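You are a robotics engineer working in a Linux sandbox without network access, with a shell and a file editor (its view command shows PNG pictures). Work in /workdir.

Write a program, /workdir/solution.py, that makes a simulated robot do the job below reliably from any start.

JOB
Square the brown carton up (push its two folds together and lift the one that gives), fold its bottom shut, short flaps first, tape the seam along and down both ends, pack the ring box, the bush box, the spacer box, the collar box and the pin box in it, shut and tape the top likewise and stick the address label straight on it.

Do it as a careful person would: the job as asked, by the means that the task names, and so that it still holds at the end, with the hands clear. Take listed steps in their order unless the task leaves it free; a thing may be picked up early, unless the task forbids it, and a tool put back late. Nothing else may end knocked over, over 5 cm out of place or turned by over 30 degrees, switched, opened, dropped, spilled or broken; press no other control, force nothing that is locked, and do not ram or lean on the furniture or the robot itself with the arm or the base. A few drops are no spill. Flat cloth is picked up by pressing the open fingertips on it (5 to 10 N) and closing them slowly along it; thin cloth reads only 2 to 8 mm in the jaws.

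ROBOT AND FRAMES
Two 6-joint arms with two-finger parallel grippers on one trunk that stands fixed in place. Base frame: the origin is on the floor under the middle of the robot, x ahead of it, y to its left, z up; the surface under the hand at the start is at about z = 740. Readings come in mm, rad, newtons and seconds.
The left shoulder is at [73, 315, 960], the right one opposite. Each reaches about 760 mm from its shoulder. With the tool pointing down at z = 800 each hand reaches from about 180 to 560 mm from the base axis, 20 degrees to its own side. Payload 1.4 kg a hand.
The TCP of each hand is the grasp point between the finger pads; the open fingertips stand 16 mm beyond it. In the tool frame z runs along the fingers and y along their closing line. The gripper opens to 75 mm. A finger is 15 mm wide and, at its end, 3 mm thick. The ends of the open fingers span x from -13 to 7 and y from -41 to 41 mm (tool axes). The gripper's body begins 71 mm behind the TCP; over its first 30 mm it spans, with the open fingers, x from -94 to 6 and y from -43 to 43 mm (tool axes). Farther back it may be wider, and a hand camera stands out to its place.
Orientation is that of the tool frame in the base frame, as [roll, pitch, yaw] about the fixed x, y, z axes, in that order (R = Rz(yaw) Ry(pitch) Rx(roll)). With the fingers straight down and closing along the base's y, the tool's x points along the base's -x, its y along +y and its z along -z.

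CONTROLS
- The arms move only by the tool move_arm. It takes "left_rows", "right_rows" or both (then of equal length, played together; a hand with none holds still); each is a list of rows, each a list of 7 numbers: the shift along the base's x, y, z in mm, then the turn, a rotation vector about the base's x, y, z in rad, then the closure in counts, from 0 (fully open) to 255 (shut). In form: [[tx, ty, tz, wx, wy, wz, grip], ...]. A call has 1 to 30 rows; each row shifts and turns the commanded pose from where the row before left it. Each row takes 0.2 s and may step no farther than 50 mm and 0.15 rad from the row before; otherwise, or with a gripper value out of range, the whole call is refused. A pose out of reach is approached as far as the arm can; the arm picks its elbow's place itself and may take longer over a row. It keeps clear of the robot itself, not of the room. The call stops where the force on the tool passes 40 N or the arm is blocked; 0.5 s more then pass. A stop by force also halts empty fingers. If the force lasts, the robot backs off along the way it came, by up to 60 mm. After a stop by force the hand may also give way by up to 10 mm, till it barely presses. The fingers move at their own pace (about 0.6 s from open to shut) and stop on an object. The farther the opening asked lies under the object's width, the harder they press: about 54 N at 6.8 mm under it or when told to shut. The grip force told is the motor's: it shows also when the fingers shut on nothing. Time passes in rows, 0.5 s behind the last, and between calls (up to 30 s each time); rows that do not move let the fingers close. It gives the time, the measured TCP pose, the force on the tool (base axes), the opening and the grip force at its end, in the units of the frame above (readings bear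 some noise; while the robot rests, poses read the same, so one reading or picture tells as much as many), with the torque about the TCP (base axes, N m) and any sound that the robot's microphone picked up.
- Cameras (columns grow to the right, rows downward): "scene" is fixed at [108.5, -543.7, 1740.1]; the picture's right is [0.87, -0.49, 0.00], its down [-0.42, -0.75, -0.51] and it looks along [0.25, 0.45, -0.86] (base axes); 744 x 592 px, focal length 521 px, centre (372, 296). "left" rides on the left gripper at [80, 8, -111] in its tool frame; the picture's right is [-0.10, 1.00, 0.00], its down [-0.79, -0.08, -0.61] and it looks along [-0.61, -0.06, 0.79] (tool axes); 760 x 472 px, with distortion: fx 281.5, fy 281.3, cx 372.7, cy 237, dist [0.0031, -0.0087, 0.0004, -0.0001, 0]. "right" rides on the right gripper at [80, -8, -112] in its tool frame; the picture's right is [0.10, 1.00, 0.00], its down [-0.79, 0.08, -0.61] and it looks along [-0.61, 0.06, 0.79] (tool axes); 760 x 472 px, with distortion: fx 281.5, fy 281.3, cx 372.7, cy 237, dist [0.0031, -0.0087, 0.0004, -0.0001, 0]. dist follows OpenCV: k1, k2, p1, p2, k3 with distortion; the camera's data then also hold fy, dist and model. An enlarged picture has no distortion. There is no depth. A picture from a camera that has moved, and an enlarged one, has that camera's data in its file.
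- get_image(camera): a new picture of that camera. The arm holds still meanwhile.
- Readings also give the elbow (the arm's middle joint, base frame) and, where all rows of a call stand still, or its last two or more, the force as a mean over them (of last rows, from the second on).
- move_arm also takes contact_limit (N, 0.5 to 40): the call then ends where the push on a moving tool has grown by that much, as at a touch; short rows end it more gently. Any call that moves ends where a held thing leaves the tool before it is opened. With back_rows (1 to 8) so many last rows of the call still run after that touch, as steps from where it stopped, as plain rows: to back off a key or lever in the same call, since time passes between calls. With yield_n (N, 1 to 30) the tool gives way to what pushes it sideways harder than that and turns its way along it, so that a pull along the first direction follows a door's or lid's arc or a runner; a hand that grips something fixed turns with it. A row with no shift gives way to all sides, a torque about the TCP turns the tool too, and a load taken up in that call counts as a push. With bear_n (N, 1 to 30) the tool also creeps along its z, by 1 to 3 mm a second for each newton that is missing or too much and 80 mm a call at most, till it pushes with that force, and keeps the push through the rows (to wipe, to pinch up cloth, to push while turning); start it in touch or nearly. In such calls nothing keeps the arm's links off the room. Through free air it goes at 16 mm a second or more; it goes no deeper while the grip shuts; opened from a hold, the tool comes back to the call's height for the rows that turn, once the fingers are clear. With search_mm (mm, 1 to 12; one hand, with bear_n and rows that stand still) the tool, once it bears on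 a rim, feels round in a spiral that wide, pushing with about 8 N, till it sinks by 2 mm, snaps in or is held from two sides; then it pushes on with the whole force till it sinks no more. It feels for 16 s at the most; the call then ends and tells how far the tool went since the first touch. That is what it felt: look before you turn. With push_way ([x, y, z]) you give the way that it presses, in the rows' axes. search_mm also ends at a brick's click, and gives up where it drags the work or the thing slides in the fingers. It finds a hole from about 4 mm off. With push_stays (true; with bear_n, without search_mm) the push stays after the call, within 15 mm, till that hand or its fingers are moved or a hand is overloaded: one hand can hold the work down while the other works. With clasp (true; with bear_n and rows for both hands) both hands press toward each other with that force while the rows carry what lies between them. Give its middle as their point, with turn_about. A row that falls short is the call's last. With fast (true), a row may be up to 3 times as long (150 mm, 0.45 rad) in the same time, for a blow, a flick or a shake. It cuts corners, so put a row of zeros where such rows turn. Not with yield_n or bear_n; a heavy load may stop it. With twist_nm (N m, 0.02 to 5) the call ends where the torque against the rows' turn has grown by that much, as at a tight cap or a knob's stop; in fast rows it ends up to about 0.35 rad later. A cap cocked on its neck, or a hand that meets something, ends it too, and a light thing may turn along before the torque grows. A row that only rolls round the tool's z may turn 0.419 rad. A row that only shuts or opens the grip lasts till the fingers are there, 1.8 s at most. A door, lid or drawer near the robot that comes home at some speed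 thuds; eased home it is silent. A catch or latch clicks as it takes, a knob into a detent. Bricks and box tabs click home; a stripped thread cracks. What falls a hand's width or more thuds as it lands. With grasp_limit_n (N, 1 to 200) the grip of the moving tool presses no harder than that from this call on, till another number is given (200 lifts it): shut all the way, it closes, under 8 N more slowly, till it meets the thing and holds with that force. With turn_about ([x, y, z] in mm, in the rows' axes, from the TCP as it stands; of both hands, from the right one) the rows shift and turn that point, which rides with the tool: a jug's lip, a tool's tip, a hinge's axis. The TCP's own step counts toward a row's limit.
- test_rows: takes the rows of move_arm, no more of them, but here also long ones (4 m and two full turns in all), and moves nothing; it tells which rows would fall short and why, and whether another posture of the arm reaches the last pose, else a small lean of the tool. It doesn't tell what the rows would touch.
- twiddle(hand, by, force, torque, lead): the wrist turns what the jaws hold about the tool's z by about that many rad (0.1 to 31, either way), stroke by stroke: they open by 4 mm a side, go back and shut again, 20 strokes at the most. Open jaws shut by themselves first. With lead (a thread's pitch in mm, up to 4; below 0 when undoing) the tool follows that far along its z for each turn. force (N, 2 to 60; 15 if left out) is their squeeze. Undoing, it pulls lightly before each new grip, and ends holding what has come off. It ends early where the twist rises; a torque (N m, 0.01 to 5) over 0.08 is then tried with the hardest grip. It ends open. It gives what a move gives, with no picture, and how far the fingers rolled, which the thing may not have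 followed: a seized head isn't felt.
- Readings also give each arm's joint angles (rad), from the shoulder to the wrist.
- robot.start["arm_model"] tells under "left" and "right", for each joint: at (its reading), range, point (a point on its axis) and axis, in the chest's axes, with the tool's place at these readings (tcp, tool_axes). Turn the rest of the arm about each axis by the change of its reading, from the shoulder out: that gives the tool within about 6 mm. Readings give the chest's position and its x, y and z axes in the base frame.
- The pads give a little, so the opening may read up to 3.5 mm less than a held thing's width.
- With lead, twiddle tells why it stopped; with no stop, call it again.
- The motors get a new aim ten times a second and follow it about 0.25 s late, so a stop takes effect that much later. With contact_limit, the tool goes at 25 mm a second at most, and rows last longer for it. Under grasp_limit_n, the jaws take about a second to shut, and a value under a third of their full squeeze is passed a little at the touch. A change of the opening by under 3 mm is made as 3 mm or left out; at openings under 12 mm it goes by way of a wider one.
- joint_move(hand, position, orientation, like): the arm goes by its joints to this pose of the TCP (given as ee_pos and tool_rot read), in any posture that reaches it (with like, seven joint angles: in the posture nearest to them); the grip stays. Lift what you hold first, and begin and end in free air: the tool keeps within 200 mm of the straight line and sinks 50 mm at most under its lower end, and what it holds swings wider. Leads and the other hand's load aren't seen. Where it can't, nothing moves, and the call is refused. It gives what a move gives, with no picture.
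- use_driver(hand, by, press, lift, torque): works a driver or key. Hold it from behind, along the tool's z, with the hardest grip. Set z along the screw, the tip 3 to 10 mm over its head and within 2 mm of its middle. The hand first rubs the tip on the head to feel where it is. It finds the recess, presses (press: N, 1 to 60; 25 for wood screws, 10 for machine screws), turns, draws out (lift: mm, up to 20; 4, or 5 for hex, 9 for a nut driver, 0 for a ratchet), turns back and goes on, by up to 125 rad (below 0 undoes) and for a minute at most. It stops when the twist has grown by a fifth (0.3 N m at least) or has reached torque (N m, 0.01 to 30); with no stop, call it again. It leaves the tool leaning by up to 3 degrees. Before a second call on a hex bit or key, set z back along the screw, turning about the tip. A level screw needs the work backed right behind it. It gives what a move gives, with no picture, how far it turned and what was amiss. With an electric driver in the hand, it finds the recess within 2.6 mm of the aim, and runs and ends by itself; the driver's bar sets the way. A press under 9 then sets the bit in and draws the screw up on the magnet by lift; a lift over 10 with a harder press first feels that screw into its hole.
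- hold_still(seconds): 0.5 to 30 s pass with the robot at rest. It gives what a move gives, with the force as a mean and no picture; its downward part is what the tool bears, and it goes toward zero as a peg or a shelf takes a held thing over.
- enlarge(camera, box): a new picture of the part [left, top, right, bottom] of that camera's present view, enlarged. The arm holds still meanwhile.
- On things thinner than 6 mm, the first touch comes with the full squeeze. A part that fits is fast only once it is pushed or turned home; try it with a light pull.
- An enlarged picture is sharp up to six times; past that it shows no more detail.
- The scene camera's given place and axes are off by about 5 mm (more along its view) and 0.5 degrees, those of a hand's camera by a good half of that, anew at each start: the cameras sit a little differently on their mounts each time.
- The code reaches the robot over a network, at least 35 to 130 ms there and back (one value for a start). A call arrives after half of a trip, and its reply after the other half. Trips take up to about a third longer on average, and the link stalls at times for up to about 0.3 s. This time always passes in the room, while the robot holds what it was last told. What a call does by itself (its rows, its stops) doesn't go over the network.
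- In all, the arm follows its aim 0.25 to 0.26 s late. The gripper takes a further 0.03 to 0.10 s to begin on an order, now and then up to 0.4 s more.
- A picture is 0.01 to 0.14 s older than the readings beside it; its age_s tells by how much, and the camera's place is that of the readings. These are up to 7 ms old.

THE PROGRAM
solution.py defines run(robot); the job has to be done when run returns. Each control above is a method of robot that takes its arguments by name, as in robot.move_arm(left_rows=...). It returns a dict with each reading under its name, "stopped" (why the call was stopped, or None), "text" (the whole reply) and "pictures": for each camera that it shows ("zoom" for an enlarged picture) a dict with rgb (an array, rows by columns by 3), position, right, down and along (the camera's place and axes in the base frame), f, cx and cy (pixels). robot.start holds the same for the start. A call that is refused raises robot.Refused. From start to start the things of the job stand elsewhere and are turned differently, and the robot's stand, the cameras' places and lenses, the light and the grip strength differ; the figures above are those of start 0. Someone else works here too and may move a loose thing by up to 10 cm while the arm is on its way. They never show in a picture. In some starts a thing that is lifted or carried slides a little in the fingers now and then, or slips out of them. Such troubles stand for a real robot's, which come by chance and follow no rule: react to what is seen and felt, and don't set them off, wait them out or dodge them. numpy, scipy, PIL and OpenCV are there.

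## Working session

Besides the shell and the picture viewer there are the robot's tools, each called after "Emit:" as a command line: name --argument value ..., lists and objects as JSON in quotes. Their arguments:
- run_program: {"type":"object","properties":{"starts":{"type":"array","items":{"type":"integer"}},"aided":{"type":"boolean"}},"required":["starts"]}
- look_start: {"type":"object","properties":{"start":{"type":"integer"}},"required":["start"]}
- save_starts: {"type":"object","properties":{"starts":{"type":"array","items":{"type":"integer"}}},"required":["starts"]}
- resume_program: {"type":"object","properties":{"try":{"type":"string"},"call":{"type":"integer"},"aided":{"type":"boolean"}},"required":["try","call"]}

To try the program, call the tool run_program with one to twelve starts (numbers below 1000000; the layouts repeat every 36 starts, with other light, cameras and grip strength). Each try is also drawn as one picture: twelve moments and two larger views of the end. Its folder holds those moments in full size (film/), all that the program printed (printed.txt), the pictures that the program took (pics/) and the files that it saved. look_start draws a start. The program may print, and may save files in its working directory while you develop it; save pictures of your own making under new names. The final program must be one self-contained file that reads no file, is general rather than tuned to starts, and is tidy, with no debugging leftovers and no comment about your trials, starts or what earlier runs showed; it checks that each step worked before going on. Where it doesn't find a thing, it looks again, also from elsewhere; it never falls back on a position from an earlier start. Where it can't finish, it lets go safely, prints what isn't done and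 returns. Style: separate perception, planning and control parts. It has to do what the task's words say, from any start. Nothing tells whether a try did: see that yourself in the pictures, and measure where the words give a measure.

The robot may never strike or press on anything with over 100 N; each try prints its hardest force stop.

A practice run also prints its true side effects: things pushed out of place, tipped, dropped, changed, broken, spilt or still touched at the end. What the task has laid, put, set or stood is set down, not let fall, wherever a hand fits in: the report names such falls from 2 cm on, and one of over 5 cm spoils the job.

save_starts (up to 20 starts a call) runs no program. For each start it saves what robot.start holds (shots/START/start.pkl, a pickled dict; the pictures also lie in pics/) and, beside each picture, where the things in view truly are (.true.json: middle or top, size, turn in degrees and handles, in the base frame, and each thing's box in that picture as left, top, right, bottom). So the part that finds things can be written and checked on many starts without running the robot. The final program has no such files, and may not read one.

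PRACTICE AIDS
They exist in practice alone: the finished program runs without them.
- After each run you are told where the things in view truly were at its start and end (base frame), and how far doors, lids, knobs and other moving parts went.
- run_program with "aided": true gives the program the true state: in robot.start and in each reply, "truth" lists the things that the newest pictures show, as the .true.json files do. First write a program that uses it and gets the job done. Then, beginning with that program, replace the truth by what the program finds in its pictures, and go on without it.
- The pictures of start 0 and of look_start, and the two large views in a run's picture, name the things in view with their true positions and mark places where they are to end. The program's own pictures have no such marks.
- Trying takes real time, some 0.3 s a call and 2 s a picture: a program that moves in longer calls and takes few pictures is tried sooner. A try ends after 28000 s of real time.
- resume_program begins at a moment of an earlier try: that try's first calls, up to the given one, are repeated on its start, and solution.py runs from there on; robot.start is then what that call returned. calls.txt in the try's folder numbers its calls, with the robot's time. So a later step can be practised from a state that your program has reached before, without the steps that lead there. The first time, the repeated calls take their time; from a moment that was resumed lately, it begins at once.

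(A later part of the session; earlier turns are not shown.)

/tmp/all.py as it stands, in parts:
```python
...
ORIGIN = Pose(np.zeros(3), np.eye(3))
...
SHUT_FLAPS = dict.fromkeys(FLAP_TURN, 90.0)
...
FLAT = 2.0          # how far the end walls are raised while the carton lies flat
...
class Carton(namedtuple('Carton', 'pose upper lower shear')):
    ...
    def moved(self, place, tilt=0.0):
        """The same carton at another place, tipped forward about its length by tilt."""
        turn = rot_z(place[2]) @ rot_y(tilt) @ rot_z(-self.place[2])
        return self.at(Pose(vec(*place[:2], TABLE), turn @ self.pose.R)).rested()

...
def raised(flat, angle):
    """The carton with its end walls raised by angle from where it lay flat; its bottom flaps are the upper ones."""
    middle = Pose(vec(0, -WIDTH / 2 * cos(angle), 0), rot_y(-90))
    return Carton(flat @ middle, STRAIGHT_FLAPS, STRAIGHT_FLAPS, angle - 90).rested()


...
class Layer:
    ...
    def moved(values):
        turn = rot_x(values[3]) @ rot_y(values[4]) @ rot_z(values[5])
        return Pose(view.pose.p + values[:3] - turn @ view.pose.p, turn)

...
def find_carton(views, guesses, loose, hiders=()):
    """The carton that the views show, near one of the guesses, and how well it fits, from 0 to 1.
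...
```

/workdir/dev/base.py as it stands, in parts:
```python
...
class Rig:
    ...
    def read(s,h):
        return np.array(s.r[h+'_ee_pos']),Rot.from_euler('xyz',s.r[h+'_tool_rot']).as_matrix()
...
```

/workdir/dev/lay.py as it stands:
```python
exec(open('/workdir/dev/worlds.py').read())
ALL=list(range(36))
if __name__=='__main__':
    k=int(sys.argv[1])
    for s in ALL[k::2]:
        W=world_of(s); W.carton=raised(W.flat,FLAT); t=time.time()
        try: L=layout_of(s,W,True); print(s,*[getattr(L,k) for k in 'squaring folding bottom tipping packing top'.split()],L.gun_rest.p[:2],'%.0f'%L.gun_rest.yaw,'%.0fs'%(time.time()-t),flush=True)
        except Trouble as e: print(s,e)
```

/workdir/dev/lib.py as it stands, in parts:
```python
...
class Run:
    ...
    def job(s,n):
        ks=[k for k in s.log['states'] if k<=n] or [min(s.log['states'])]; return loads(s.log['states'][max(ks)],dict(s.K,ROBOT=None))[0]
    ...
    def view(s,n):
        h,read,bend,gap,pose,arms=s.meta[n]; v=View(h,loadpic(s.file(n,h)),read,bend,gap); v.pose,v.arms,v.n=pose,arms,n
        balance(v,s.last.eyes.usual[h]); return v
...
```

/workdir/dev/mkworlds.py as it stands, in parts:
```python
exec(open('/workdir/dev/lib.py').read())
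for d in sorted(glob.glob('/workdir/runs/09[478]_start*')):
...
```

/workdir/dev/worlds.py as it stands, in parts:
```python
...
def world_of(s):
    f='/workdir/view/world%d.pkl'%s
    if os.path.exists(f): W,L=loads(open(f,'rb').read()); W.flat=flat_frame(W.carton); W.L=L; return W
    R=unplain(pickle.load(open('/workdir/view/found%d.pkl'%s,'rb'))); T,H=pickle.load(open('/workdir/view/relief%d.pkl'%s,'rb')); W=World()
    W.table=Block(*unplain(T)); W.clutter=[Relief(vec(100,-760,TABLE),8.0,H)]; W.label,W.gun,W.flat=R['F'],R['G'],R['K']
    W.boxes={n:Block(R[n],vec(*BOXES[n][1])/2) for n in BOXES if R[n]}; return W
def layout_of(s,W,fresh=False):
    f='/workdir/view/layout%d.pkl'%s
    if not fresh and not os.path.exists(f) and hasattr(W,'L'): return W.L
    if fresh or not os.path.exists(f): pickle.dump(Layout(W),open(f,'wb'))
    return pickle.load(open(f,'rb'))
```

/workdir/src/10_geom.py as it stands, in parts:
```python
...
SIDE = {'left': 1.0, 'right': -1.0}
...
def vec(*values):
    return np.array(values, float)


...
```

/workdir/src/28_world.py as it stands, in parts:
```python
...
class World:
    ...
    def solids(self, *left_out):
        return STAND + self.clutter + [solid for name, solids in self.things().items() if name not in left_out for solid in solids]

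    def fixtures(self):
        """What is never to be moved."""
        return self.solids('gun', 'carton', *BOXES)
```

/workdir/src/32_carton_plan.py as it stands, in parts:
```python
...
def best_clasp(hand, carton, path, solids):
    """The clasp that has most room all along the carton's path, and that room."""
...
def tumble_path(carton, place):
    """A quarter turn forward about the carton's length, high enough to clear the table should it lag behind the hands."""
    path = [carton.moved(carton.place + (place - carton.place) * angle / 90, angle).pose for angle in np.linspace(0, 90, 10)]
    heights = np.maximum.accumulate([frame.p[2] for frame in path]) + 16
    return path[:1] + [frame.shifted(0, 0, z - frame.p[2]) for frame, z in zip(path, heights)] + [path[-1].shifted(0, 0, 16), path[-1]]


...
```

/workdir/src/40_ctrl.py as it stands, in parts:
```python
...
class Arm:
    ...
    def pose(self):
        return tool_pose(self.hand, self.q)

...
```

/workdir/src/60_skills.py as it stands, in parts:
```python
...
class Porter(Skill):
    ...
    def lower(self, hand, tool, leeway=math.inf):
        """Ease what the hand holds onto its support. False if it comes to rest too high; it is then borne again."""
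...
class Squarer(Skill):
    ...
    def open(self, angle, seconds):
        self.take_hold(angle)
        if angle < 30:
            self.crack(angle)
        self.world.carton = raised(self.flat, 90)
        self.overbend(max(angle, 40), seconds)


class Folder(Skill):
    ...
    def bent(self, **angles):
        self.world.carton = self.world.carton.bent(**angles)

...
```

View /tmp/m.png

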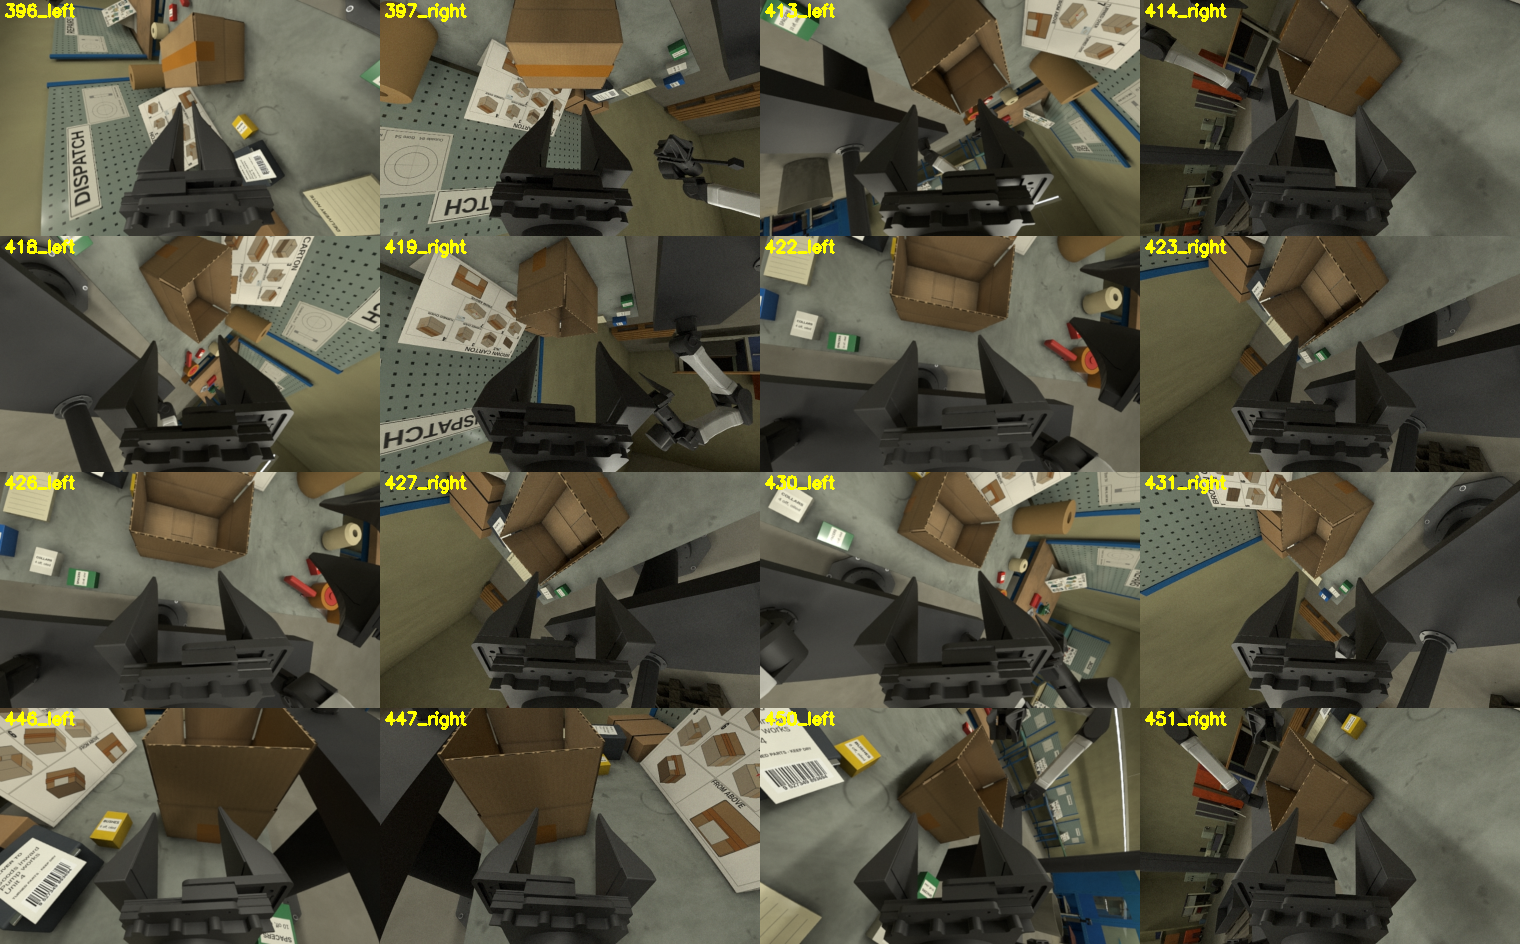

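```bash
cd /workdir; sed -n '/^class Taper/,/^class Labeller/p' src/60_skills.py; sed -n 176,232p src/32_carton_plan.py
```

```text
class Taper(Skill):
    """Runs the tape gun up the right end, along the seam and down the left end, while the left hand holds the carton.

    The tape is heard to rip as it comes off the roll, and to snap where the strip ends."""

    def __init__(self, eyes, taping, aside):
        super().__init__(eyes.mover)
        self.eyes, self.seam, self.taping = eyes, self.world.carton.seam, taping
        self.grasp, self.clasp, self.prop = TAPE_GRASP.shifted(0, 0, aside), None, None

    @property
    def roller(self):
        return self.seam.local((self.rig['right'].pose @ self.grasp.inverse()).at(ROLLER))

    def hand(self, u, z, lean):
        return gun_over(self.seam, u, z, lean) @ self.grasp

    def roll(self, *places, push=(0, 0), speed=35, rest=0):
        """Move the roller through places (u, z, lean), pushing along u and z.

        The left hand's press is eased as far as it takes for the robot to let the arms come so close."""
        routes = {'right': [self.hand(*place) for place in places]}
        pushes = {'right': pressing(self.seam.R @ vec(push[0], 0, push[1]), self.grasp.local(ROLLER))}
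        while self.prop:
            routes['left'], pushes['left'] = self.prop.pose, pressing(self.seam.R @ vec(-self.prop.back * push[0], 0, -self.prop.down))
            if self.prop.down < 3 or self.rig.allows(speed, push=pushes, rest=rest, **routes):
                break
            self.prop = self.prop._replace(down=0.85 * self.prop.down)
            if self.rig['left'].torque.any():
                self.mover.move(push={'left': pressing(-self.prop.down * UP)}, left=self.prop.pose)
        self.mover.move(speed, push=pushes, rest=rest, **routes)

    def step_aside(self, distance, place):
        """Move the roller across the seam, to a place off the card."""
        self.grasp = self.grasp.shifted(0, 0, distance)
        self.roll(place, speed=60)
        self.rig.settle('right')

    def anchor(self, axis, expected):
        """Shift the seam's frame to where the roller feels the carton."""
        self.seam = self.seam.shifted(self.seam.R[:, axis] * (self.roller[axis] - expected))

    def press_on(self, place, way, force=ROLLER_PUSH):
        """Press the roller on by degrees, so that it finds the carton gently."""
        for share in (0.35, 0.65, 1.0):
            self.roll(place, push=share * force * vec(*way), rest=1)
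            if way[0] and share < 1:
                self.anchor(0, place[0])

    def let_go(self, *line):
        self.prop = None
        self.mover.move(70, left=line)

    def give_up(self, let_go):
        """Take the gun off, then the left hand."""
        self.roll((-200, 35, START_LEAN), speed=60)
        let_go()
        raise Trouble('the tape does not take')

    def at_left_end(self, distance):
        return self.world.carton.pose @ off_wall('left', self.clasp, distance)

    def approach(self):
        """Bring the gun to the right end and the left hand to the left one."""
        carton = self.world.carton
        self.clasp, _ = best_clasp('left', carton, [carton.pose], self.world.solids('carton'))
        self.rig.jaws(left=CLASP_GAP)
        self.mover.travel(right=self.hand(*WAY_ON[0]), left=self.at_left_end(28))
        self.eyes.check_gun_hold()

    def first_end(self):
        away, close, on = (self.at_left_end(distance) for distance in (28, 7, 0))
        self.mover.move(70, right=self.hand(-155, -TAB, START_LEAN), left=close)
        self.rig.settle(*SIDE)
        self.prop = Prop(on, 0, 0.9)
        for shift in (-8, 16, -8):
            self.press_on((-WALL, -TAB, START_LEAN), (1, 0), 1.1 * ROLLER_PUSH)
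            self.rig.listen()
            self.roll((-WALL + 3, -12, START_LEAN), push=(1.1 * ROLLER_PUSH, 0))
            self.anchor(0, -WALL)
            self.roll((-WALL - 3, -12, START_LEAN))
            if 'rip' in self.rig.listen().split('snap')[-1]:
                return self.let_go(away)
            self.roll((-WALL - 12, -18, START_LEAN), speed=60)
            self.step_aside(shift, (-WALL - 12, -TAB, START_LEAN))
        self.give_up(lambda: self.let_go(away))

    def hold_flaps(self):
        self.rig.jaws(left=72)
        self.mover.travel(left=roof_pose(self.seam, 10, 95))
        self.mover.move(80, left=roof_pose(self.seam, 0, 68))
        self.rig.settle('left')
        for z, force, gap in ((27, 5, 72), (6, 9, 60), (1, 12, 36)):
            self.rig['left'].grip = closure(gap)
            self.mover.move(50, push={'left': pressing(-force * UP)}, rest=1, left=roof_pose(self.seam, 0, z))
        self.prop = Prop(self.rig['left'].aim, 12, 0)

    def let_flaps_go(self):
        self.let_go(roof_pose(self.seam, 0, 40), roof_pose(self.seam, 10, 95))

    def set_flaps(self):
        """Hold the long flaps shut for a while, so that they spring back less."""
        self.mover.stand_aside('right')
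        self.hold_flaps()
        self.rig.call('hold_still', seconds=4.0)
        self.let_flaps_go()

    def round_corner(self):
        over = (-107, 20, START_LEAN)
        self.world.carton = self.world.carton.bent(**SHUT_FLAPS)
        self.roll((-WALL, 18, START_LEAN), over, speed=50)
        self.rig.settle('right')
        for shift in (-6, 12, -6):
            self.press_on((-108, SEAM_AIM, -12), (0, -1))
            if 'rip' in self.rig.heard:
                break
            self.roll(over, speed=60)
            self.step_aside(shift, over)
        self.anchor(2, SEAM_AIM + 2)
        self.roll((-40, SEAM_AIM, -10), push=(0.5, -1.1 * ROLLER_PUSH))
        heard = self.rig.listen()
        if 'snap' in heard or 'rip' not in heard:
            self.give_up(self.let_flaps_go)

    def along_seam(self):
        self.let_go(roof_pose(self.seam, 6, 12), roof_pose(self.seam, 40, 45))
        self.rig['left'].grip = closure(10)
        self.mover.stand_aside('left')
        self.roll((0, SEAM_AIM, 0), (60, SEAM_AIM, 15), (100, SEAM_AIM, 27), push=(0.5, -1.1 * ROLLER_PUSH), speed=45)
        if abs(self.roller[2] - ROLLER_RADIUS) < 12:
            self.anchor(2, ROLLER_RADIUS)

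    def second_end(self):
        lean = self.taping.lean
        self.roll((104, 17, 28), (120, 17, 34), WAY_ON[-1], end_run(self.taping)[0], speed=45)
        self.rig.settle('right')
        pose, _ = best_prop(self.seam, self.taping, [self.rig[hand].fault[:6] for hand in SIDE])
        self.mover.travel(left=pose.shifted(0, 0, 25))
        self.prop = Prop(pose, self.taping.press, 0.35)
        self.roll((138, -14, lean), rest=1)
        self.press_on((WALL, -14, lean), (-1, 0))
        heard = self.rig.listen()
        self.roll((WALL, -TAB, lean), push=(-ROLLER_PUSH, 0))
        self.roll((WALL + 6, -TAB, lean))
        self.let_go(pose.shifted(0, 0, 30))
        self.mover.stand_aside('left')
        self.roll(*WAY_OFF, speed=80)
        if 'snap' in heard:
            raise Trouble('the tape snapped on the way')

    def tape(self):
        """The world keeps the long flaps as half shut until the tape has been seen to hold them."""
        loose = self.world.carton
        try:
            self.first_end()
            self.hold_flaps()
            self.round_corner()
            self.along_seam()
            self.second_end()
        finally:
            self.world.carton = loose


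class Labeller(Skill):
    return [long_pose(hand, rim, angle) for angle in np.linspace(90, 30, 5)] + [long_pose(hand, rim, 30, 20)]


def folding_sweep(carton, packed=False):
    rim, poses = carton.rim, {}
    for hand in SIDE:
        poses[hand] = ([backing_pose(hand, rim, 24), short_entry(hand, rim, -66 if packed else 0)]
                       + [short_pose(hand, rim, angle) for angle in (0, 60, 120, 175)]
                       + [long_pose(hand, beside_goods(rim) if packed else rim, *place) for place in ((0, 24), (40, 0), (95, 0))])
    return sweep(carton.solids(), **poses)


def spreading_sweep(carton):
    rim = carton.rim
    return sweep(carton.bent(left=-130, right=-130).solids(),
                 **{hand: [spread_pose(hand, rim, 0, 35, 115)] + [spread_pose(hand, rim, angle) for angle in (0, 70, 130)]
                    for hand in SIDE})


# ----------------------------------------------------------------------------- tape and label

TAPE_GRASP = Pose(vec(52, 0, 0), rot_z(180) @ DOWN)       # the right hand in the gun's frame, to tape ...
CARRY_GRASP = Pose(vec(10, 0, 0), DOWN)                   # ... and to lay the gun somewhere else
TAB = 53.0                                                # how far down the end walls the roller runs ...
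WALL = LENGTH / 2 + 2.7 + ROLLER_RADIUS                   # ... and its u there
SEAM_AIM = ROLLER_RADIUS - 8                              # the roller's z is aimed this low, so that it never hovers
START_LEAN, ROOF_AT, ROLLER_PUSH = -15.0, 25.0, 6.5
WAY_ON = ((-200, -25, -20), (-WALL, -TAB, START_LEAN), (-WALL, 18, START_LEAN), (0, 12, 0), (100, 12, 27), (142, 17, 50))
WAY_OFF = ((190, -10, 58), (200, 60, 45))
Taping = namedtuple('Taping', 'press lean')               # at the left end: the left hand's press and the gun's lean
EMPTY, FULL = Taping(13.0, 72.0), Taping(8.0, 62.0)       # the empty carton is lighter and stands taller


def end_run(taping):
    """The roller's places (u, z, lean) off the top of the left end and at the foot of its tab."""
    return (146, -14, taping.lean), (WALL, -TAB, taping.lean)


def gun_over(seam, u, z, lean):
    """The gun with its roller at (u, z) in the seam's frame and its handle leaning toward +u."""
    x, y = vec(-sin(lean), 0, -cos(lean)), vec(-cos(lean), 0, sin(lean))
    return seam @ placed((u, 0, z), np.column_stack([x, y, np.cross(x, y)]), ROLLER)


def roof_pose(seam, u, z):
    """The open left hand astride the seam."""
    return seam @ placed((ROOF_AT + u, 0, z), axes((-sin(48), 0, -cos(48)), (1, 0, 0)), (3, 0, 16))


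def taping_body(seam, u, z, lean):
    return Body('right', solve_arm('right', gun_over(seam, u, z, lean) @ TAPE_GRASP)[0], 20, gun_solids(TAPE_GRASP.inverse()))


def best_prop(seam, taping, faults=(0, 0)):
    """Where the left fingertips can hold the carton down while the gun runs down the left end, and the room there.

    The robot keeps the arms apart as they are sent, so their strain and their faults (left, right) count too."""
```

View /workdir/runs/101_start249/film.png

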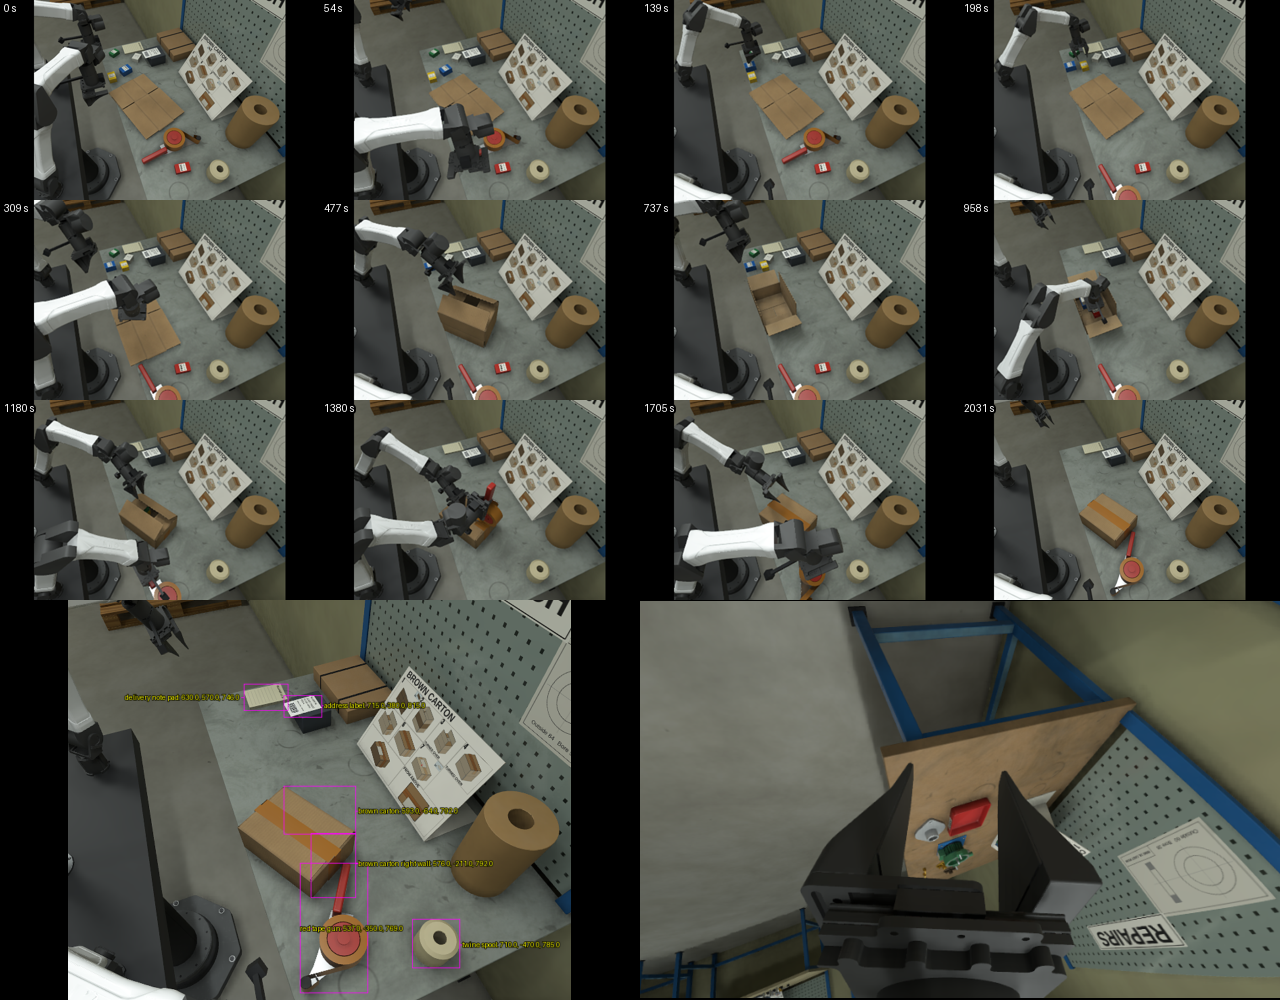

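```bash
cd /workdir; export OMP_NUM_THREADS=1
cat > dev/tilt.py <<'E'
exec(open('/workdir/dev/lib.py').read())
import sys,time
_es=edge_support; LASTS=[]
def edge_support(*a):
    r=_es(*a); LASTS.append(r); return r
for run in sys.argv[1:]:
    R=Run(run); ns=sorted(R.meta); seen=set()
    for n in ns:
        if n+1 not in R.meta or R.meta[n][0]!='left' or R.meta[n+1][0]!='right': continue
        c=R.job(n+2).world.carton
        if c is None or c.upper['near']<80 or c.lower['near']>20: continue
        key=int(round(c.pose.R[2,2]))
        if key in seen: continue
        seen.add(key); V=[R.view(n),R.view(n+1)]; H=R.job(n+2).world.solids('carton'); out=[]; t=time.time()
        for tilt in (0,90,180,270):
            f,fit=find_carton(V,[c.moved(c.place,tilt)],dict(shear=3),H); out.append('%.2f/%.2f/%d'%(fit,*LASTS[-1]))
        print(run,n,key,out,'%.1fs'%(time.time()-t),flush=True)
E
(timeout 50 python3 dev/tilt.py 100_start176 100_start179 100_start192 100_start198 > /tmp/t1.txt 2>&1 &)
cat > /tmp/l8.py <<'E'
exec(open('/workdir/dev/lay.py').read().split("if __name__")[0])
import resource
print('rss',resource.getrusage(0).ru_maxrss//1024)
W=world_of(8); W.carton=raised(W.flat,FLAT); L=layout_of(8,W)
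print([(k,getattr(L,k)) for k in 'squaring folding bottom tipping packing top'.split()])
lying=raised(ORIGIN,90); st=lying.moved(lying.place,90).bent(**SHUT_FLAPS); tp=st.moved(st.place,90)
for start in (L.tipping,(328,-21,-2),(345,-21,-2),(360,-21,-2)):
  for goal in (L.packing,np.add(L.packing,(20,0,0))):
    c=tp.moved(vec(*start)); p=tumble_path(c,vec(*goal)); print(start,goal,[round(best_clasp(h,c,p,W.fixtures())[1]) for h in SIDE])
E
timeout 45 python3 /tmp/l8.py; sleep 12; cat /tmp/t1.txt; sed -n 1,70p src/20_views.py; sed -n 100,182p src/20_views.py
```

```text
rss 89
[('squaring', array([390, -35,   0])), ('folding', array([400,   0,   0])), ('bottom', array([ 430, -115,   30])), ('tipping', array([380, -50,   0])), ('packing', array([390, -50,   0])), ('top', array([420, -85,  30]))]
[380 -50   0] [390 -50   0] [43, 36]
[380 -50   0] [410 -50   0] [43, 19]
(328, -21, -2) [390 -50   0] [42, -6]
(328, -21, -2) [410 -50   0] [17, -14]
(345, -21, -2) [390 -50   0] [47, -10]
(345, -21, -2) [410 -50   0] [34, -14]
(360, -21, -2) [390 -50   0] [51, -10]
(360, -21, -2) [410 -50   0] [51, -14]
100_start176 346 1 ['0.95/0.77/550', '0.46/0.35/465', '0.66/0.50/512', '0.56/0.42/480'] 0.9s
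100_start176 363 0 ['0.94/0.70/386', '0.38/0.28/435', '0.86/0.65/395', '0.62/0.47/462'] 1.0s
100_start176 378 -1 ['0.95/0.75/435', '0.56/0.42/417', '0.91/0.68/415', '0.63/0.47/378'] 0.9s
100_start179 320 1 ['0.96/0.77/575', '0.35/0.27/467', '0.77/0.58/517', '0.38/0.28/483'] 1.0s
100_start179 339 0 ['0.86/0.64/380', '0.39/0.30/407', '0.73/0.55/373', '0.69/0.52/420'] 1.0s
100_start179 353 -1 ['0.96/0.75/449', '0.67/0.50/439', '0.89/0.67/431', '0.49/0.37/387'] 1.0s
100_start192 371 0 ['0.95/0.73/366', '0.31/0.23/394', '0.93/0.69/352', '0.58/0.43/459'] 1.0s
100_start192 387 -1 ['0.91/0.68/426', '0.74/0.56/412', '0.86/0.64/416', '0.64/0.48/373'] 1.0s
100_start198 378 0 ['0.96/0.80/436', '0.61/0.45/522', '0.96/0.74/430', '0.72/0.54/515'] 1.0s
100_start198 393 -1 ['0.96/0.75/515', '0.71/0.53/446', '0.95/0.71/475', '0.62/0.47/423'] 1.0s


# =============================================================================
# Perception: pictures, and where the hand cameras truly are
# =============================================================================

GRIPPER_OUTLINE = np.array([[130, 472], [130, 322], [620, 322], [620, 472]])      # its body, in pixels


class View:
    """An undistorted picture of a hand's camera."""

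    def __init__(self, hand, picture, read, bend, gap):
        self.hand, self.gap = hand, gap
        self.read, self.bend = read, bend       # joint readings, and the joints' known give
        self.f, self.centre = picture['f'], vec(picture['cx'], picture['cy']) - 0.5
        lens = np.array([[self.f, 0, self.centre[0]], [0, picture.get('fy', self.f), self.centre[1]], [0, 0, 1]])
        pinhole = np.array([[self.f, 0, self.centre[0]], [0, self.f, self.centre[1]], [0, 0, 1]])
        rgb = np.asarray(picture['rgb'], np.uint8)
        maps = cv2.initUndistortRectifyMap(lens, vec(*picture.get('dist', [0] * 5)), None, pinhole,
                                           rgb.shape[1::-1], cv2.CV_32FC1)
        self.rgb = cv2.remap(rgb, *maps, cv2.INTER_CUBIC, borderMode=cv2.BORDER_REPLICATE)
        self.pose = Pose(vec(*picture['position']), axes(picture['along'], picture['right']))
        self.mount = tool_pose(hand, read).inverse() @ self.pose
        self.usable = np.zeros(rgb.shape[:2], np.uint8)
        self.usable[3:-3, 3:-3] = 1
        cv2.fillPoly(self.usable, [GRIPPER_OUTLINE], 0)
        for finger in finger_points(gap):
            outline = cv2.convexHull(np.int32(self.project(tool_pose(hand, read).at(finger))))
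            cv2.fillPoly(self.usable, [outline], 0)
            cv2.polylines(self.usable, [outline], True, 0, 16)
        self.tints = self.shades = None
        self.arms = []      # the other arm, which may stand in the way

    def project(self, points):
        """Pixels of the points; those behind the camera fall far outside."""
        local = self.pose.local(points)
        depth = local[..., 2:]
        return np.where(depth > 5, self.centre + self.f * local[..., :2] / np.maximum(depth, 5), -1e4)

    def rays(self, pixels):
        flat = (np.asarray(pixels, float) - self.centre) / self.f
        return np.concatenate([flat, np.ones_like(flat[..., :1])], axis=-1) @ self.pose.R.T

    def on_level(self, pixels, z):
        rays = self.rays(pixels)
        return self.pose.p + rays * (z - self.pose.p[2]) / np.minimum(rays[..., 2:], -1e-6)

    def shows(self, pixels):
        return sample(self.usable, pixels, cv2.INTER_NEAREST) > 0


def sample(image, pixels, how=cv2.INTER_LINEAR):
    """The image's values at pixels given in an array of any shape; 0 outside."""
    flat = np.asarray(pixels, np.float32).reshape(-1, 2)
    padded = np.zeros((-(-max(len(flat), 1) // 1024) * 1024, 2), np.float32)
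    padded[:len(flat)] = flat
    values = cv2.remap(image, padded.reshape(-1, 1024, 2), None, how)
    return values.reshape((-1,) + image.shape[2:])[:len(flat)].reshape(np.shape(pixels)[:-1] + image.shape[2:])


def features(view):
    """Places (on the plane at unit depth) and descriptors of the view's features."""
    grey = cv2.cvtColor(view.rgb, cv2.COLOR_RGB2GRAY)
    grey = cv2.convertScaleAbs(grey, alpha=230.0 / max(np.percentile(grey, 99), 60))
    points, codes = cv2.SIFT_create(2000, contrastThreshold=0.014).detectAndCompute(grey, view.usable)
    if not points:
        return np.zeros((0, 2)), np.zeros((0, 128), np.float32)
    places = (np.array([point.pt for point in points]) - 0.25 - view.centre) / view.f
    return places, np.sqrt(codes / (codes.sum(axis=1, keepdims=True) + 1e-6))
    kept &= np.bincount(feature, kept)[feature] >= 3
    places = np.vstack([places for places, _ in found])
    return view[kept], np.unique(feature[kept], return_inverse=True)[1], places[kept]


class Bundle:
    """Features seen from several views, as a measure of how well the views' poses fit together."""

    def __init__(self, views):
        self.views = views
        self.view, self.feature, places = track_features(views)
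        rays = np.column_stack([places, np.ones(len(places))])
        self.rays = rays / np.linalg.norm(rays, axis=1, keepdims=True)
        self.trust, self.depth = np.ones(len(rays)), np.full(len(rays), 500.0)
        self.points = self.errors = None

    def summed(self, index, values):
        total = np.zeros((index.max() + 1,) + values.shape[1:])
        np.add.at(total, index, values)
        return total

    def equations(self, tolerance):
        """Normal equations for a shift and turn of each view, with the features' points eliminated."""
        count, focal = len(self.views), self.views[0].f
        eyes = np.array([view.pose.p for view in self.views])[self.view]
        ways = np.einsum('nij,nj->ni', np.array([view.pose.R for view in self.views])[self.view], self.rays)
        across = np.eye(3) - ways[:, :, None] * ways[:, None, :]
        for _ in range(3):
            weight = across * (self.trust * (focal / self.depth / tolerance) ** 2)[:, None, None]
            spread = np.linalg.inv(self.summed(self.feature, weight) + 1e-9 * np.eye(3))
            self.points = (spread @ self.summed(self.feature, weight @ eyes[..., None]))[..., 0]
            sight = self.points[self.feature] - eyes
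            ahead = (sight * ways).sum(axis=1)
            self.depth = np.maximum(ahead, 100)
            self.errors = np.linalg.norm(sight - ways * ahead[:, None], axis=1) * focal / self.depth
            self.trust = np.where(ahead > 100, 1, 1e-3) / (1 + (self.errors / tolerance) ** 2) + 1e-6
        motion = np.concatenate([np.broadcast_to(-np.eye(3), across.shape), np.cross(np.eye(3), sight[:, None])], axis=2)
        weighted = motion.transpose(0, 2, 1) @ weight
        coupling = np.zeros((count, len(spread), 6, 3))
        coupling[self.view, self.feature] = weighted
        left, right = (part.transpose(0, 2, 1, 3).reshape(6 * count, -1) for part in (coupling @ spread, coupling))
        normal, slope = -left @ right.T, np.zeros(6 * count)
        for i in range(count):
            own, rows = self.view == i, slice(6 * i, 6 * i + 6)
            normal[rows, rows] += (weighted[own] @ motion[own]).sum(axis=0)
            slope[rows] = (weighted[own] @ sight[own][..., None]).sum(axis=0)[:, 0]
        return normal, slope

    def sights(self):
        """The lines of sight (eye, point) to the features that three or more views agree on."""
        good = self.errors < 1.0
        good &= np.bincount(self.feature, good)[self.feature] >= 3
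        return np.array([view.pose.p for view in self.views])[self.view[good]], self.points[self.feature[good]]


FAULT_SIZES = vec(1.2, 0.6, 0.7, 2, 2, 2.2, 2.2, 2.2, 2.2, 0.2, 0.2, 0.2)     # joints, camera's shift and turn
PLAY_SIZES = vec(0.05, 0.05, 0.05, 0.07, 0.07, 0.07)


def camera_pose(view, fault, play=0.0):
    """Where a view was taken from, given the faults of its arm's joints and of its camera's mount."""
    mount = Pose(view.mount.p + fault[6:9], from_rotvec(np.radians(fault[9:])) @ view.mount.R)
    return tool_pose(view.hand, view.read + view.bend + fault[:6] + play) @ mount


def calibrate(views):
    """Each hand's faults such that the views agree, and their lines of sight. The views are put right."""
    bundle, hands = Bundle(views), list(SIDE)
    sizes = np.concatenate([FAULT_SIZES] * 2 + [PLAY_SIZES] * len(views))
    values = np.zeros(len(sizes))
    for tolerance in (20, 10, 5, 3, 2, 1, 1, 0.7, 0.7, 0.7, 0.7):
        effect = np.zeros((6 * len(views), len(values)))
        for i, view in enumerate(views):
            own, play = 12 * hands.index(view.hand) + np.arange(12), 24 + 6 * i + np.arange(6)
            view.pose = camera_pose(view, values[own], values[play])
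            moved = [camera_pose(view, values[own] + step, values[play]) for step in 1e-3 * np.eye(12)]
            rates = 1e3 * np.array([np.r_[pose.p - view.pose.p, to_rotvec(pose.R @ view.pose.R.T)] for pose in moved]).T
            effect[6 * i:6 * i + 6, own], effect[6 * i:6 * i + 6, play] = rates, rates[:, :6]
        normal, slope = bundle.equations(tolerance)
        values -= np.linalg.solve(effect.T @ normal @ effect + np.diag(sizes ** -2), effect.T @ slope + values / sizes ** 2)
    if len(bundle.sights()[0]) < 400:
        raise Trouble('the pictures do not fit together')
    return {hand: values[12 * i:12 * i + 12] for i, hand in enumerate(hands)}, bundle.sights()
```

```bash
cd /workdir; sed -n 1,75p src/22_fitting.py; cat dev/ed.py
```

```text
# =============================================================================
# Perception: colours, and shapes fitted to edges
# =============================================================================

HUES = {'card': (-51, 22, 0.17, 0.62), 'tape': (-60, 20, 0.55, 3), 'yellow': (-80, 20, 0.6, 3),
        'red': (-4, 22, 0.45, 3), 'blue': (142, 28, 0.35, 3), 'green': (-157, 28, 0.35, 3)}     # hue, give, saturations


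def ramp(values, low, high):
    return np.clip((values - low) / (high - low), 0, 1)


class Layer:
    """An image of real numbers from -8 to 8, stored compactly."""

    STEPS = 4096

    def __init__(self, values):
        self.stored = np.clip(np.rint(values * self.STEPS), -32768, 32767).astype(np.int16)

    def at(self, pixels):
        return sample(self.stored, pixels) / np.float32(self.STEPS)

    @property
    def whole(self):
        return self.stored / np.float32(self.STEPS)


def raw_tints(view):
    """Red to green, blue to green and brightness of each pixel, as logarithms."""
    red, green, blue = cv2.split(np.log(cv2.GaussianBlur(view.rgb, (0, 0), 0.8).astype(np.float32) + 6))
    return cv2.merge([red - green, blue - green, green])


def table_samples(view):
    """The tints of pixels that may show bare table."""
    pixels = np.mgrid[4:view.rgb.shape[1]:6, 4:view.rgb.shape[0]:6].reshape(2, -1).T
    places, tints = view.on_level(pixels, TABLE), sample(raw_tints(view), pixels)
    return tints[view.shows(pixels) & (np.abs(places[:, 0] - 450) < 200) & (np.abs(places[:, 1]) < 560)
                 & (np.hypot(tints[:, 0], tints[:, 1] + 0.08) < 0.25)]


def table_tint(views):
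    return np.median(np.vstack([table_samples(view) for view in views]), axis=0)


def balance(view, usual):
    """Measure the view's tints from the table's, which is about the usual one."""
    samples, grey = table_samples(view), usual
    for width in (1.5, 1.0, 0.8, 0.8):
        weights = np.exp(-0.5 * (((samples - grey) / (width * vec(0.07, 0.08, 0.2))) ** 2).sum(axis=1))
        grey = (weights @ samples + 10 * usual) / (weights.sum() + 10)
    view.tints = Layer(raw_tints(view) - grey)
    view.shades = Layer(cv2.GaussianBlur(view.rgb.astype(np.float32), (0, 0), 0.6) / math.exp(grey[2]))


def likeness(tints, colour):
    """How much tints are of the named colour, from 0 to 1."""
    saturation, light = np.hypot(tints[..., 0], tints[..., 1]), tints[..., 2]
    if colour == 'white':
        return ramp(saturation, 0.22, 0.12) * ramp(light, 0.08, 0.25)
    if colour == 'dark':
        return ramp(saturation, 0.4, 0.25) * ramp(light, -0.25, -0.45)
    if colour == 'table':
        return ramp(saturation, 0.13, 0.08) * ramp(np.abs(light + 0.08), 0.38, 0.28)
    hue, give, least, most = HUES[colour]
    off = np.abs(wrap(np.degrees(np.arctan2(tints[..., 1], tints[..., 0])) - hue))
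    return ramp(off, 1.4 * give, 0.7 * give) * ramp(saturation, 0.7 * least, 1.2 * least) * ramp(saturation, 1.2 * most, 0.85 * most)


def hidden(eye, points, solids):
    """Which of the points the solids hide from the eye."""
    out = np.zeros(points.shape[:-1], bool)
def sub(f,*pairs):
    f='/workdir/'+(f if '/' in f else 'src/'+[x for x in __import__('os').listdir('/workdir/src') if x.startswith(f)][0]); s=open(f).read()
    for a,b in zip(pairs[::2],pairs[1::2]):
        assert s.count(a)==1,(f,s.count(a),a); s=s.replace(a,b)
    open(f,'w').write(s)
def cut(f,a,b,new):
    "replace from the start of a up to the start of b (None: the end)"
    f='/workdir/'+(f if '/' in f else 'src/'+[x for x in __import__('os').listdir('/workdir/src') if x.startswith(f)][0]); s=open(f).read()
    assert s.count(a)==1,(f,s.count(a),a); i=s.index(a); j=len(s) if b is None else s.index(b,i+1); open(f,'w').write(s[:i]+new+s[j:])
```

```bash
cd /workdir; export OMP_NUM_THREADS=1; sed -i 's/^R=Run/import sys\nif len(sys.argv)>1: cv2.setNumThreads(1)\nR=Run/' /tmp/mem.py; timeout 100 python3 /tmp/mem.py 1 | tr '\n' ';'; echo; grep -n "\.rgb\|\.shades\|\.tints" src/*.py | cut -c1-190; sed -n 71,80p src/20_views.py; sed -n '/def look/,/^    def /p' src/40_ctrl.py
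```

```text
run 186 116;views 186 154;calibrate 254 200;balance 341 341;flat 381 381;label 381 381;gun 410 381;boxes 410 381;table 410 381;relief 424 337;
src/20_views.py:22:        self.rgb = cv2.remap(rgb, *maps, cv2.INTER_CUBIC, borderMode=cv2.BORDER_REPLICATE)
src/20_views.py:32:        self.tints = self.shades = None
src/20_views.py:64:    grey = cv2.cvtColor(view.rgb, cv2.COLOR_RGB2GRAY)
src/22_fitting.py:33:    red, green, blue = cv2.split(np.log(cv2.GaussianBlur(view.rgb, (0, 0), 0.8).astype(np.float32) + 6))
src/22_fitting.py:39:    pixels = np.mgrid[4:view.rgb.shape[1]:6, 4:view.rgb.shape[0]:6].reshape(2, -1).T
src/22_fitting.py:55:    view.tints = Layer(raw_tints(view) - grey)
src/22_fitting.py:56:    view.shades = Layer(cv2.GaussianBlur(view.rgb.astype(np.float32), (0, 0), 0.6) / math.exp(grey[2]))
src/22_fitting.py:95:        total += good * likeness(view.tints.at(pixels), colour)
src/22_fitting.py:178:    change = sum(view.shades.at(line + t * along + across[:, None]) - view.shades.at(line + t * along - across[:, None])
src/24_things.py:52:    red = [likeness(view.tints.at(pixels[view.shows(pixels)]), 'red').mean() for pixels in (inside, outside)]
src/24_things.py:128:        tints, both = view.tints.at(pixels) * (2, 2, 1), (shown[:, 4:] & shown[:, :-4])[..., None]
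src/24_things.py:158:    tints = view.tints.whole
src/26_carton.py:13:    mask = np.zeros((view.rgb.shape[0] // SHRINK, view.rgb.shape[1] // SHRINK), np.uint8)
src/26_carton.py:24:    tints = view.tints.whole
src/26_carton.py:130:            best = (squareness * shown.mean(), np.where(shown[..., None], view.tints.at(pixels), np.nan))
src/55_eyes.py:164:        return all(tape_share(self.tints_at(*place, views)) > 0.8 for place in tape_places(self.world.carton))


def matches(first, second):
    """Index pairs of the features that two views have in common."""
    if min(len(first[0]), len(second[0])) < 12:
        return []
    likeness = first[1] @ second[1].T
    rows, best = np.arange(len(likeness)), likeness.argmax(axis=1)
    top, mutual = likeness[rows, best].copy(), likeness.argmax(axis=0)[best] == rows
    likeness[rows, best] = 0
    def look(self, *hands):
        """The views of the hands' cameras once the arms have come to rest."""
        self.send({hand: [self[hand].sent] for hand in hands})
        views = []
        for hand in hands:
            arm = self[hand]
            picture = self.call('get_image', camera=hand)['pictures'][hand]
            view = View(hand, picture, arm.read, arm.bend(arm.read), arm.opening)
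            view.pose = camera_pose(view, arm.fault)
            views.append(view)
        return views

    def home(self, hand):
```

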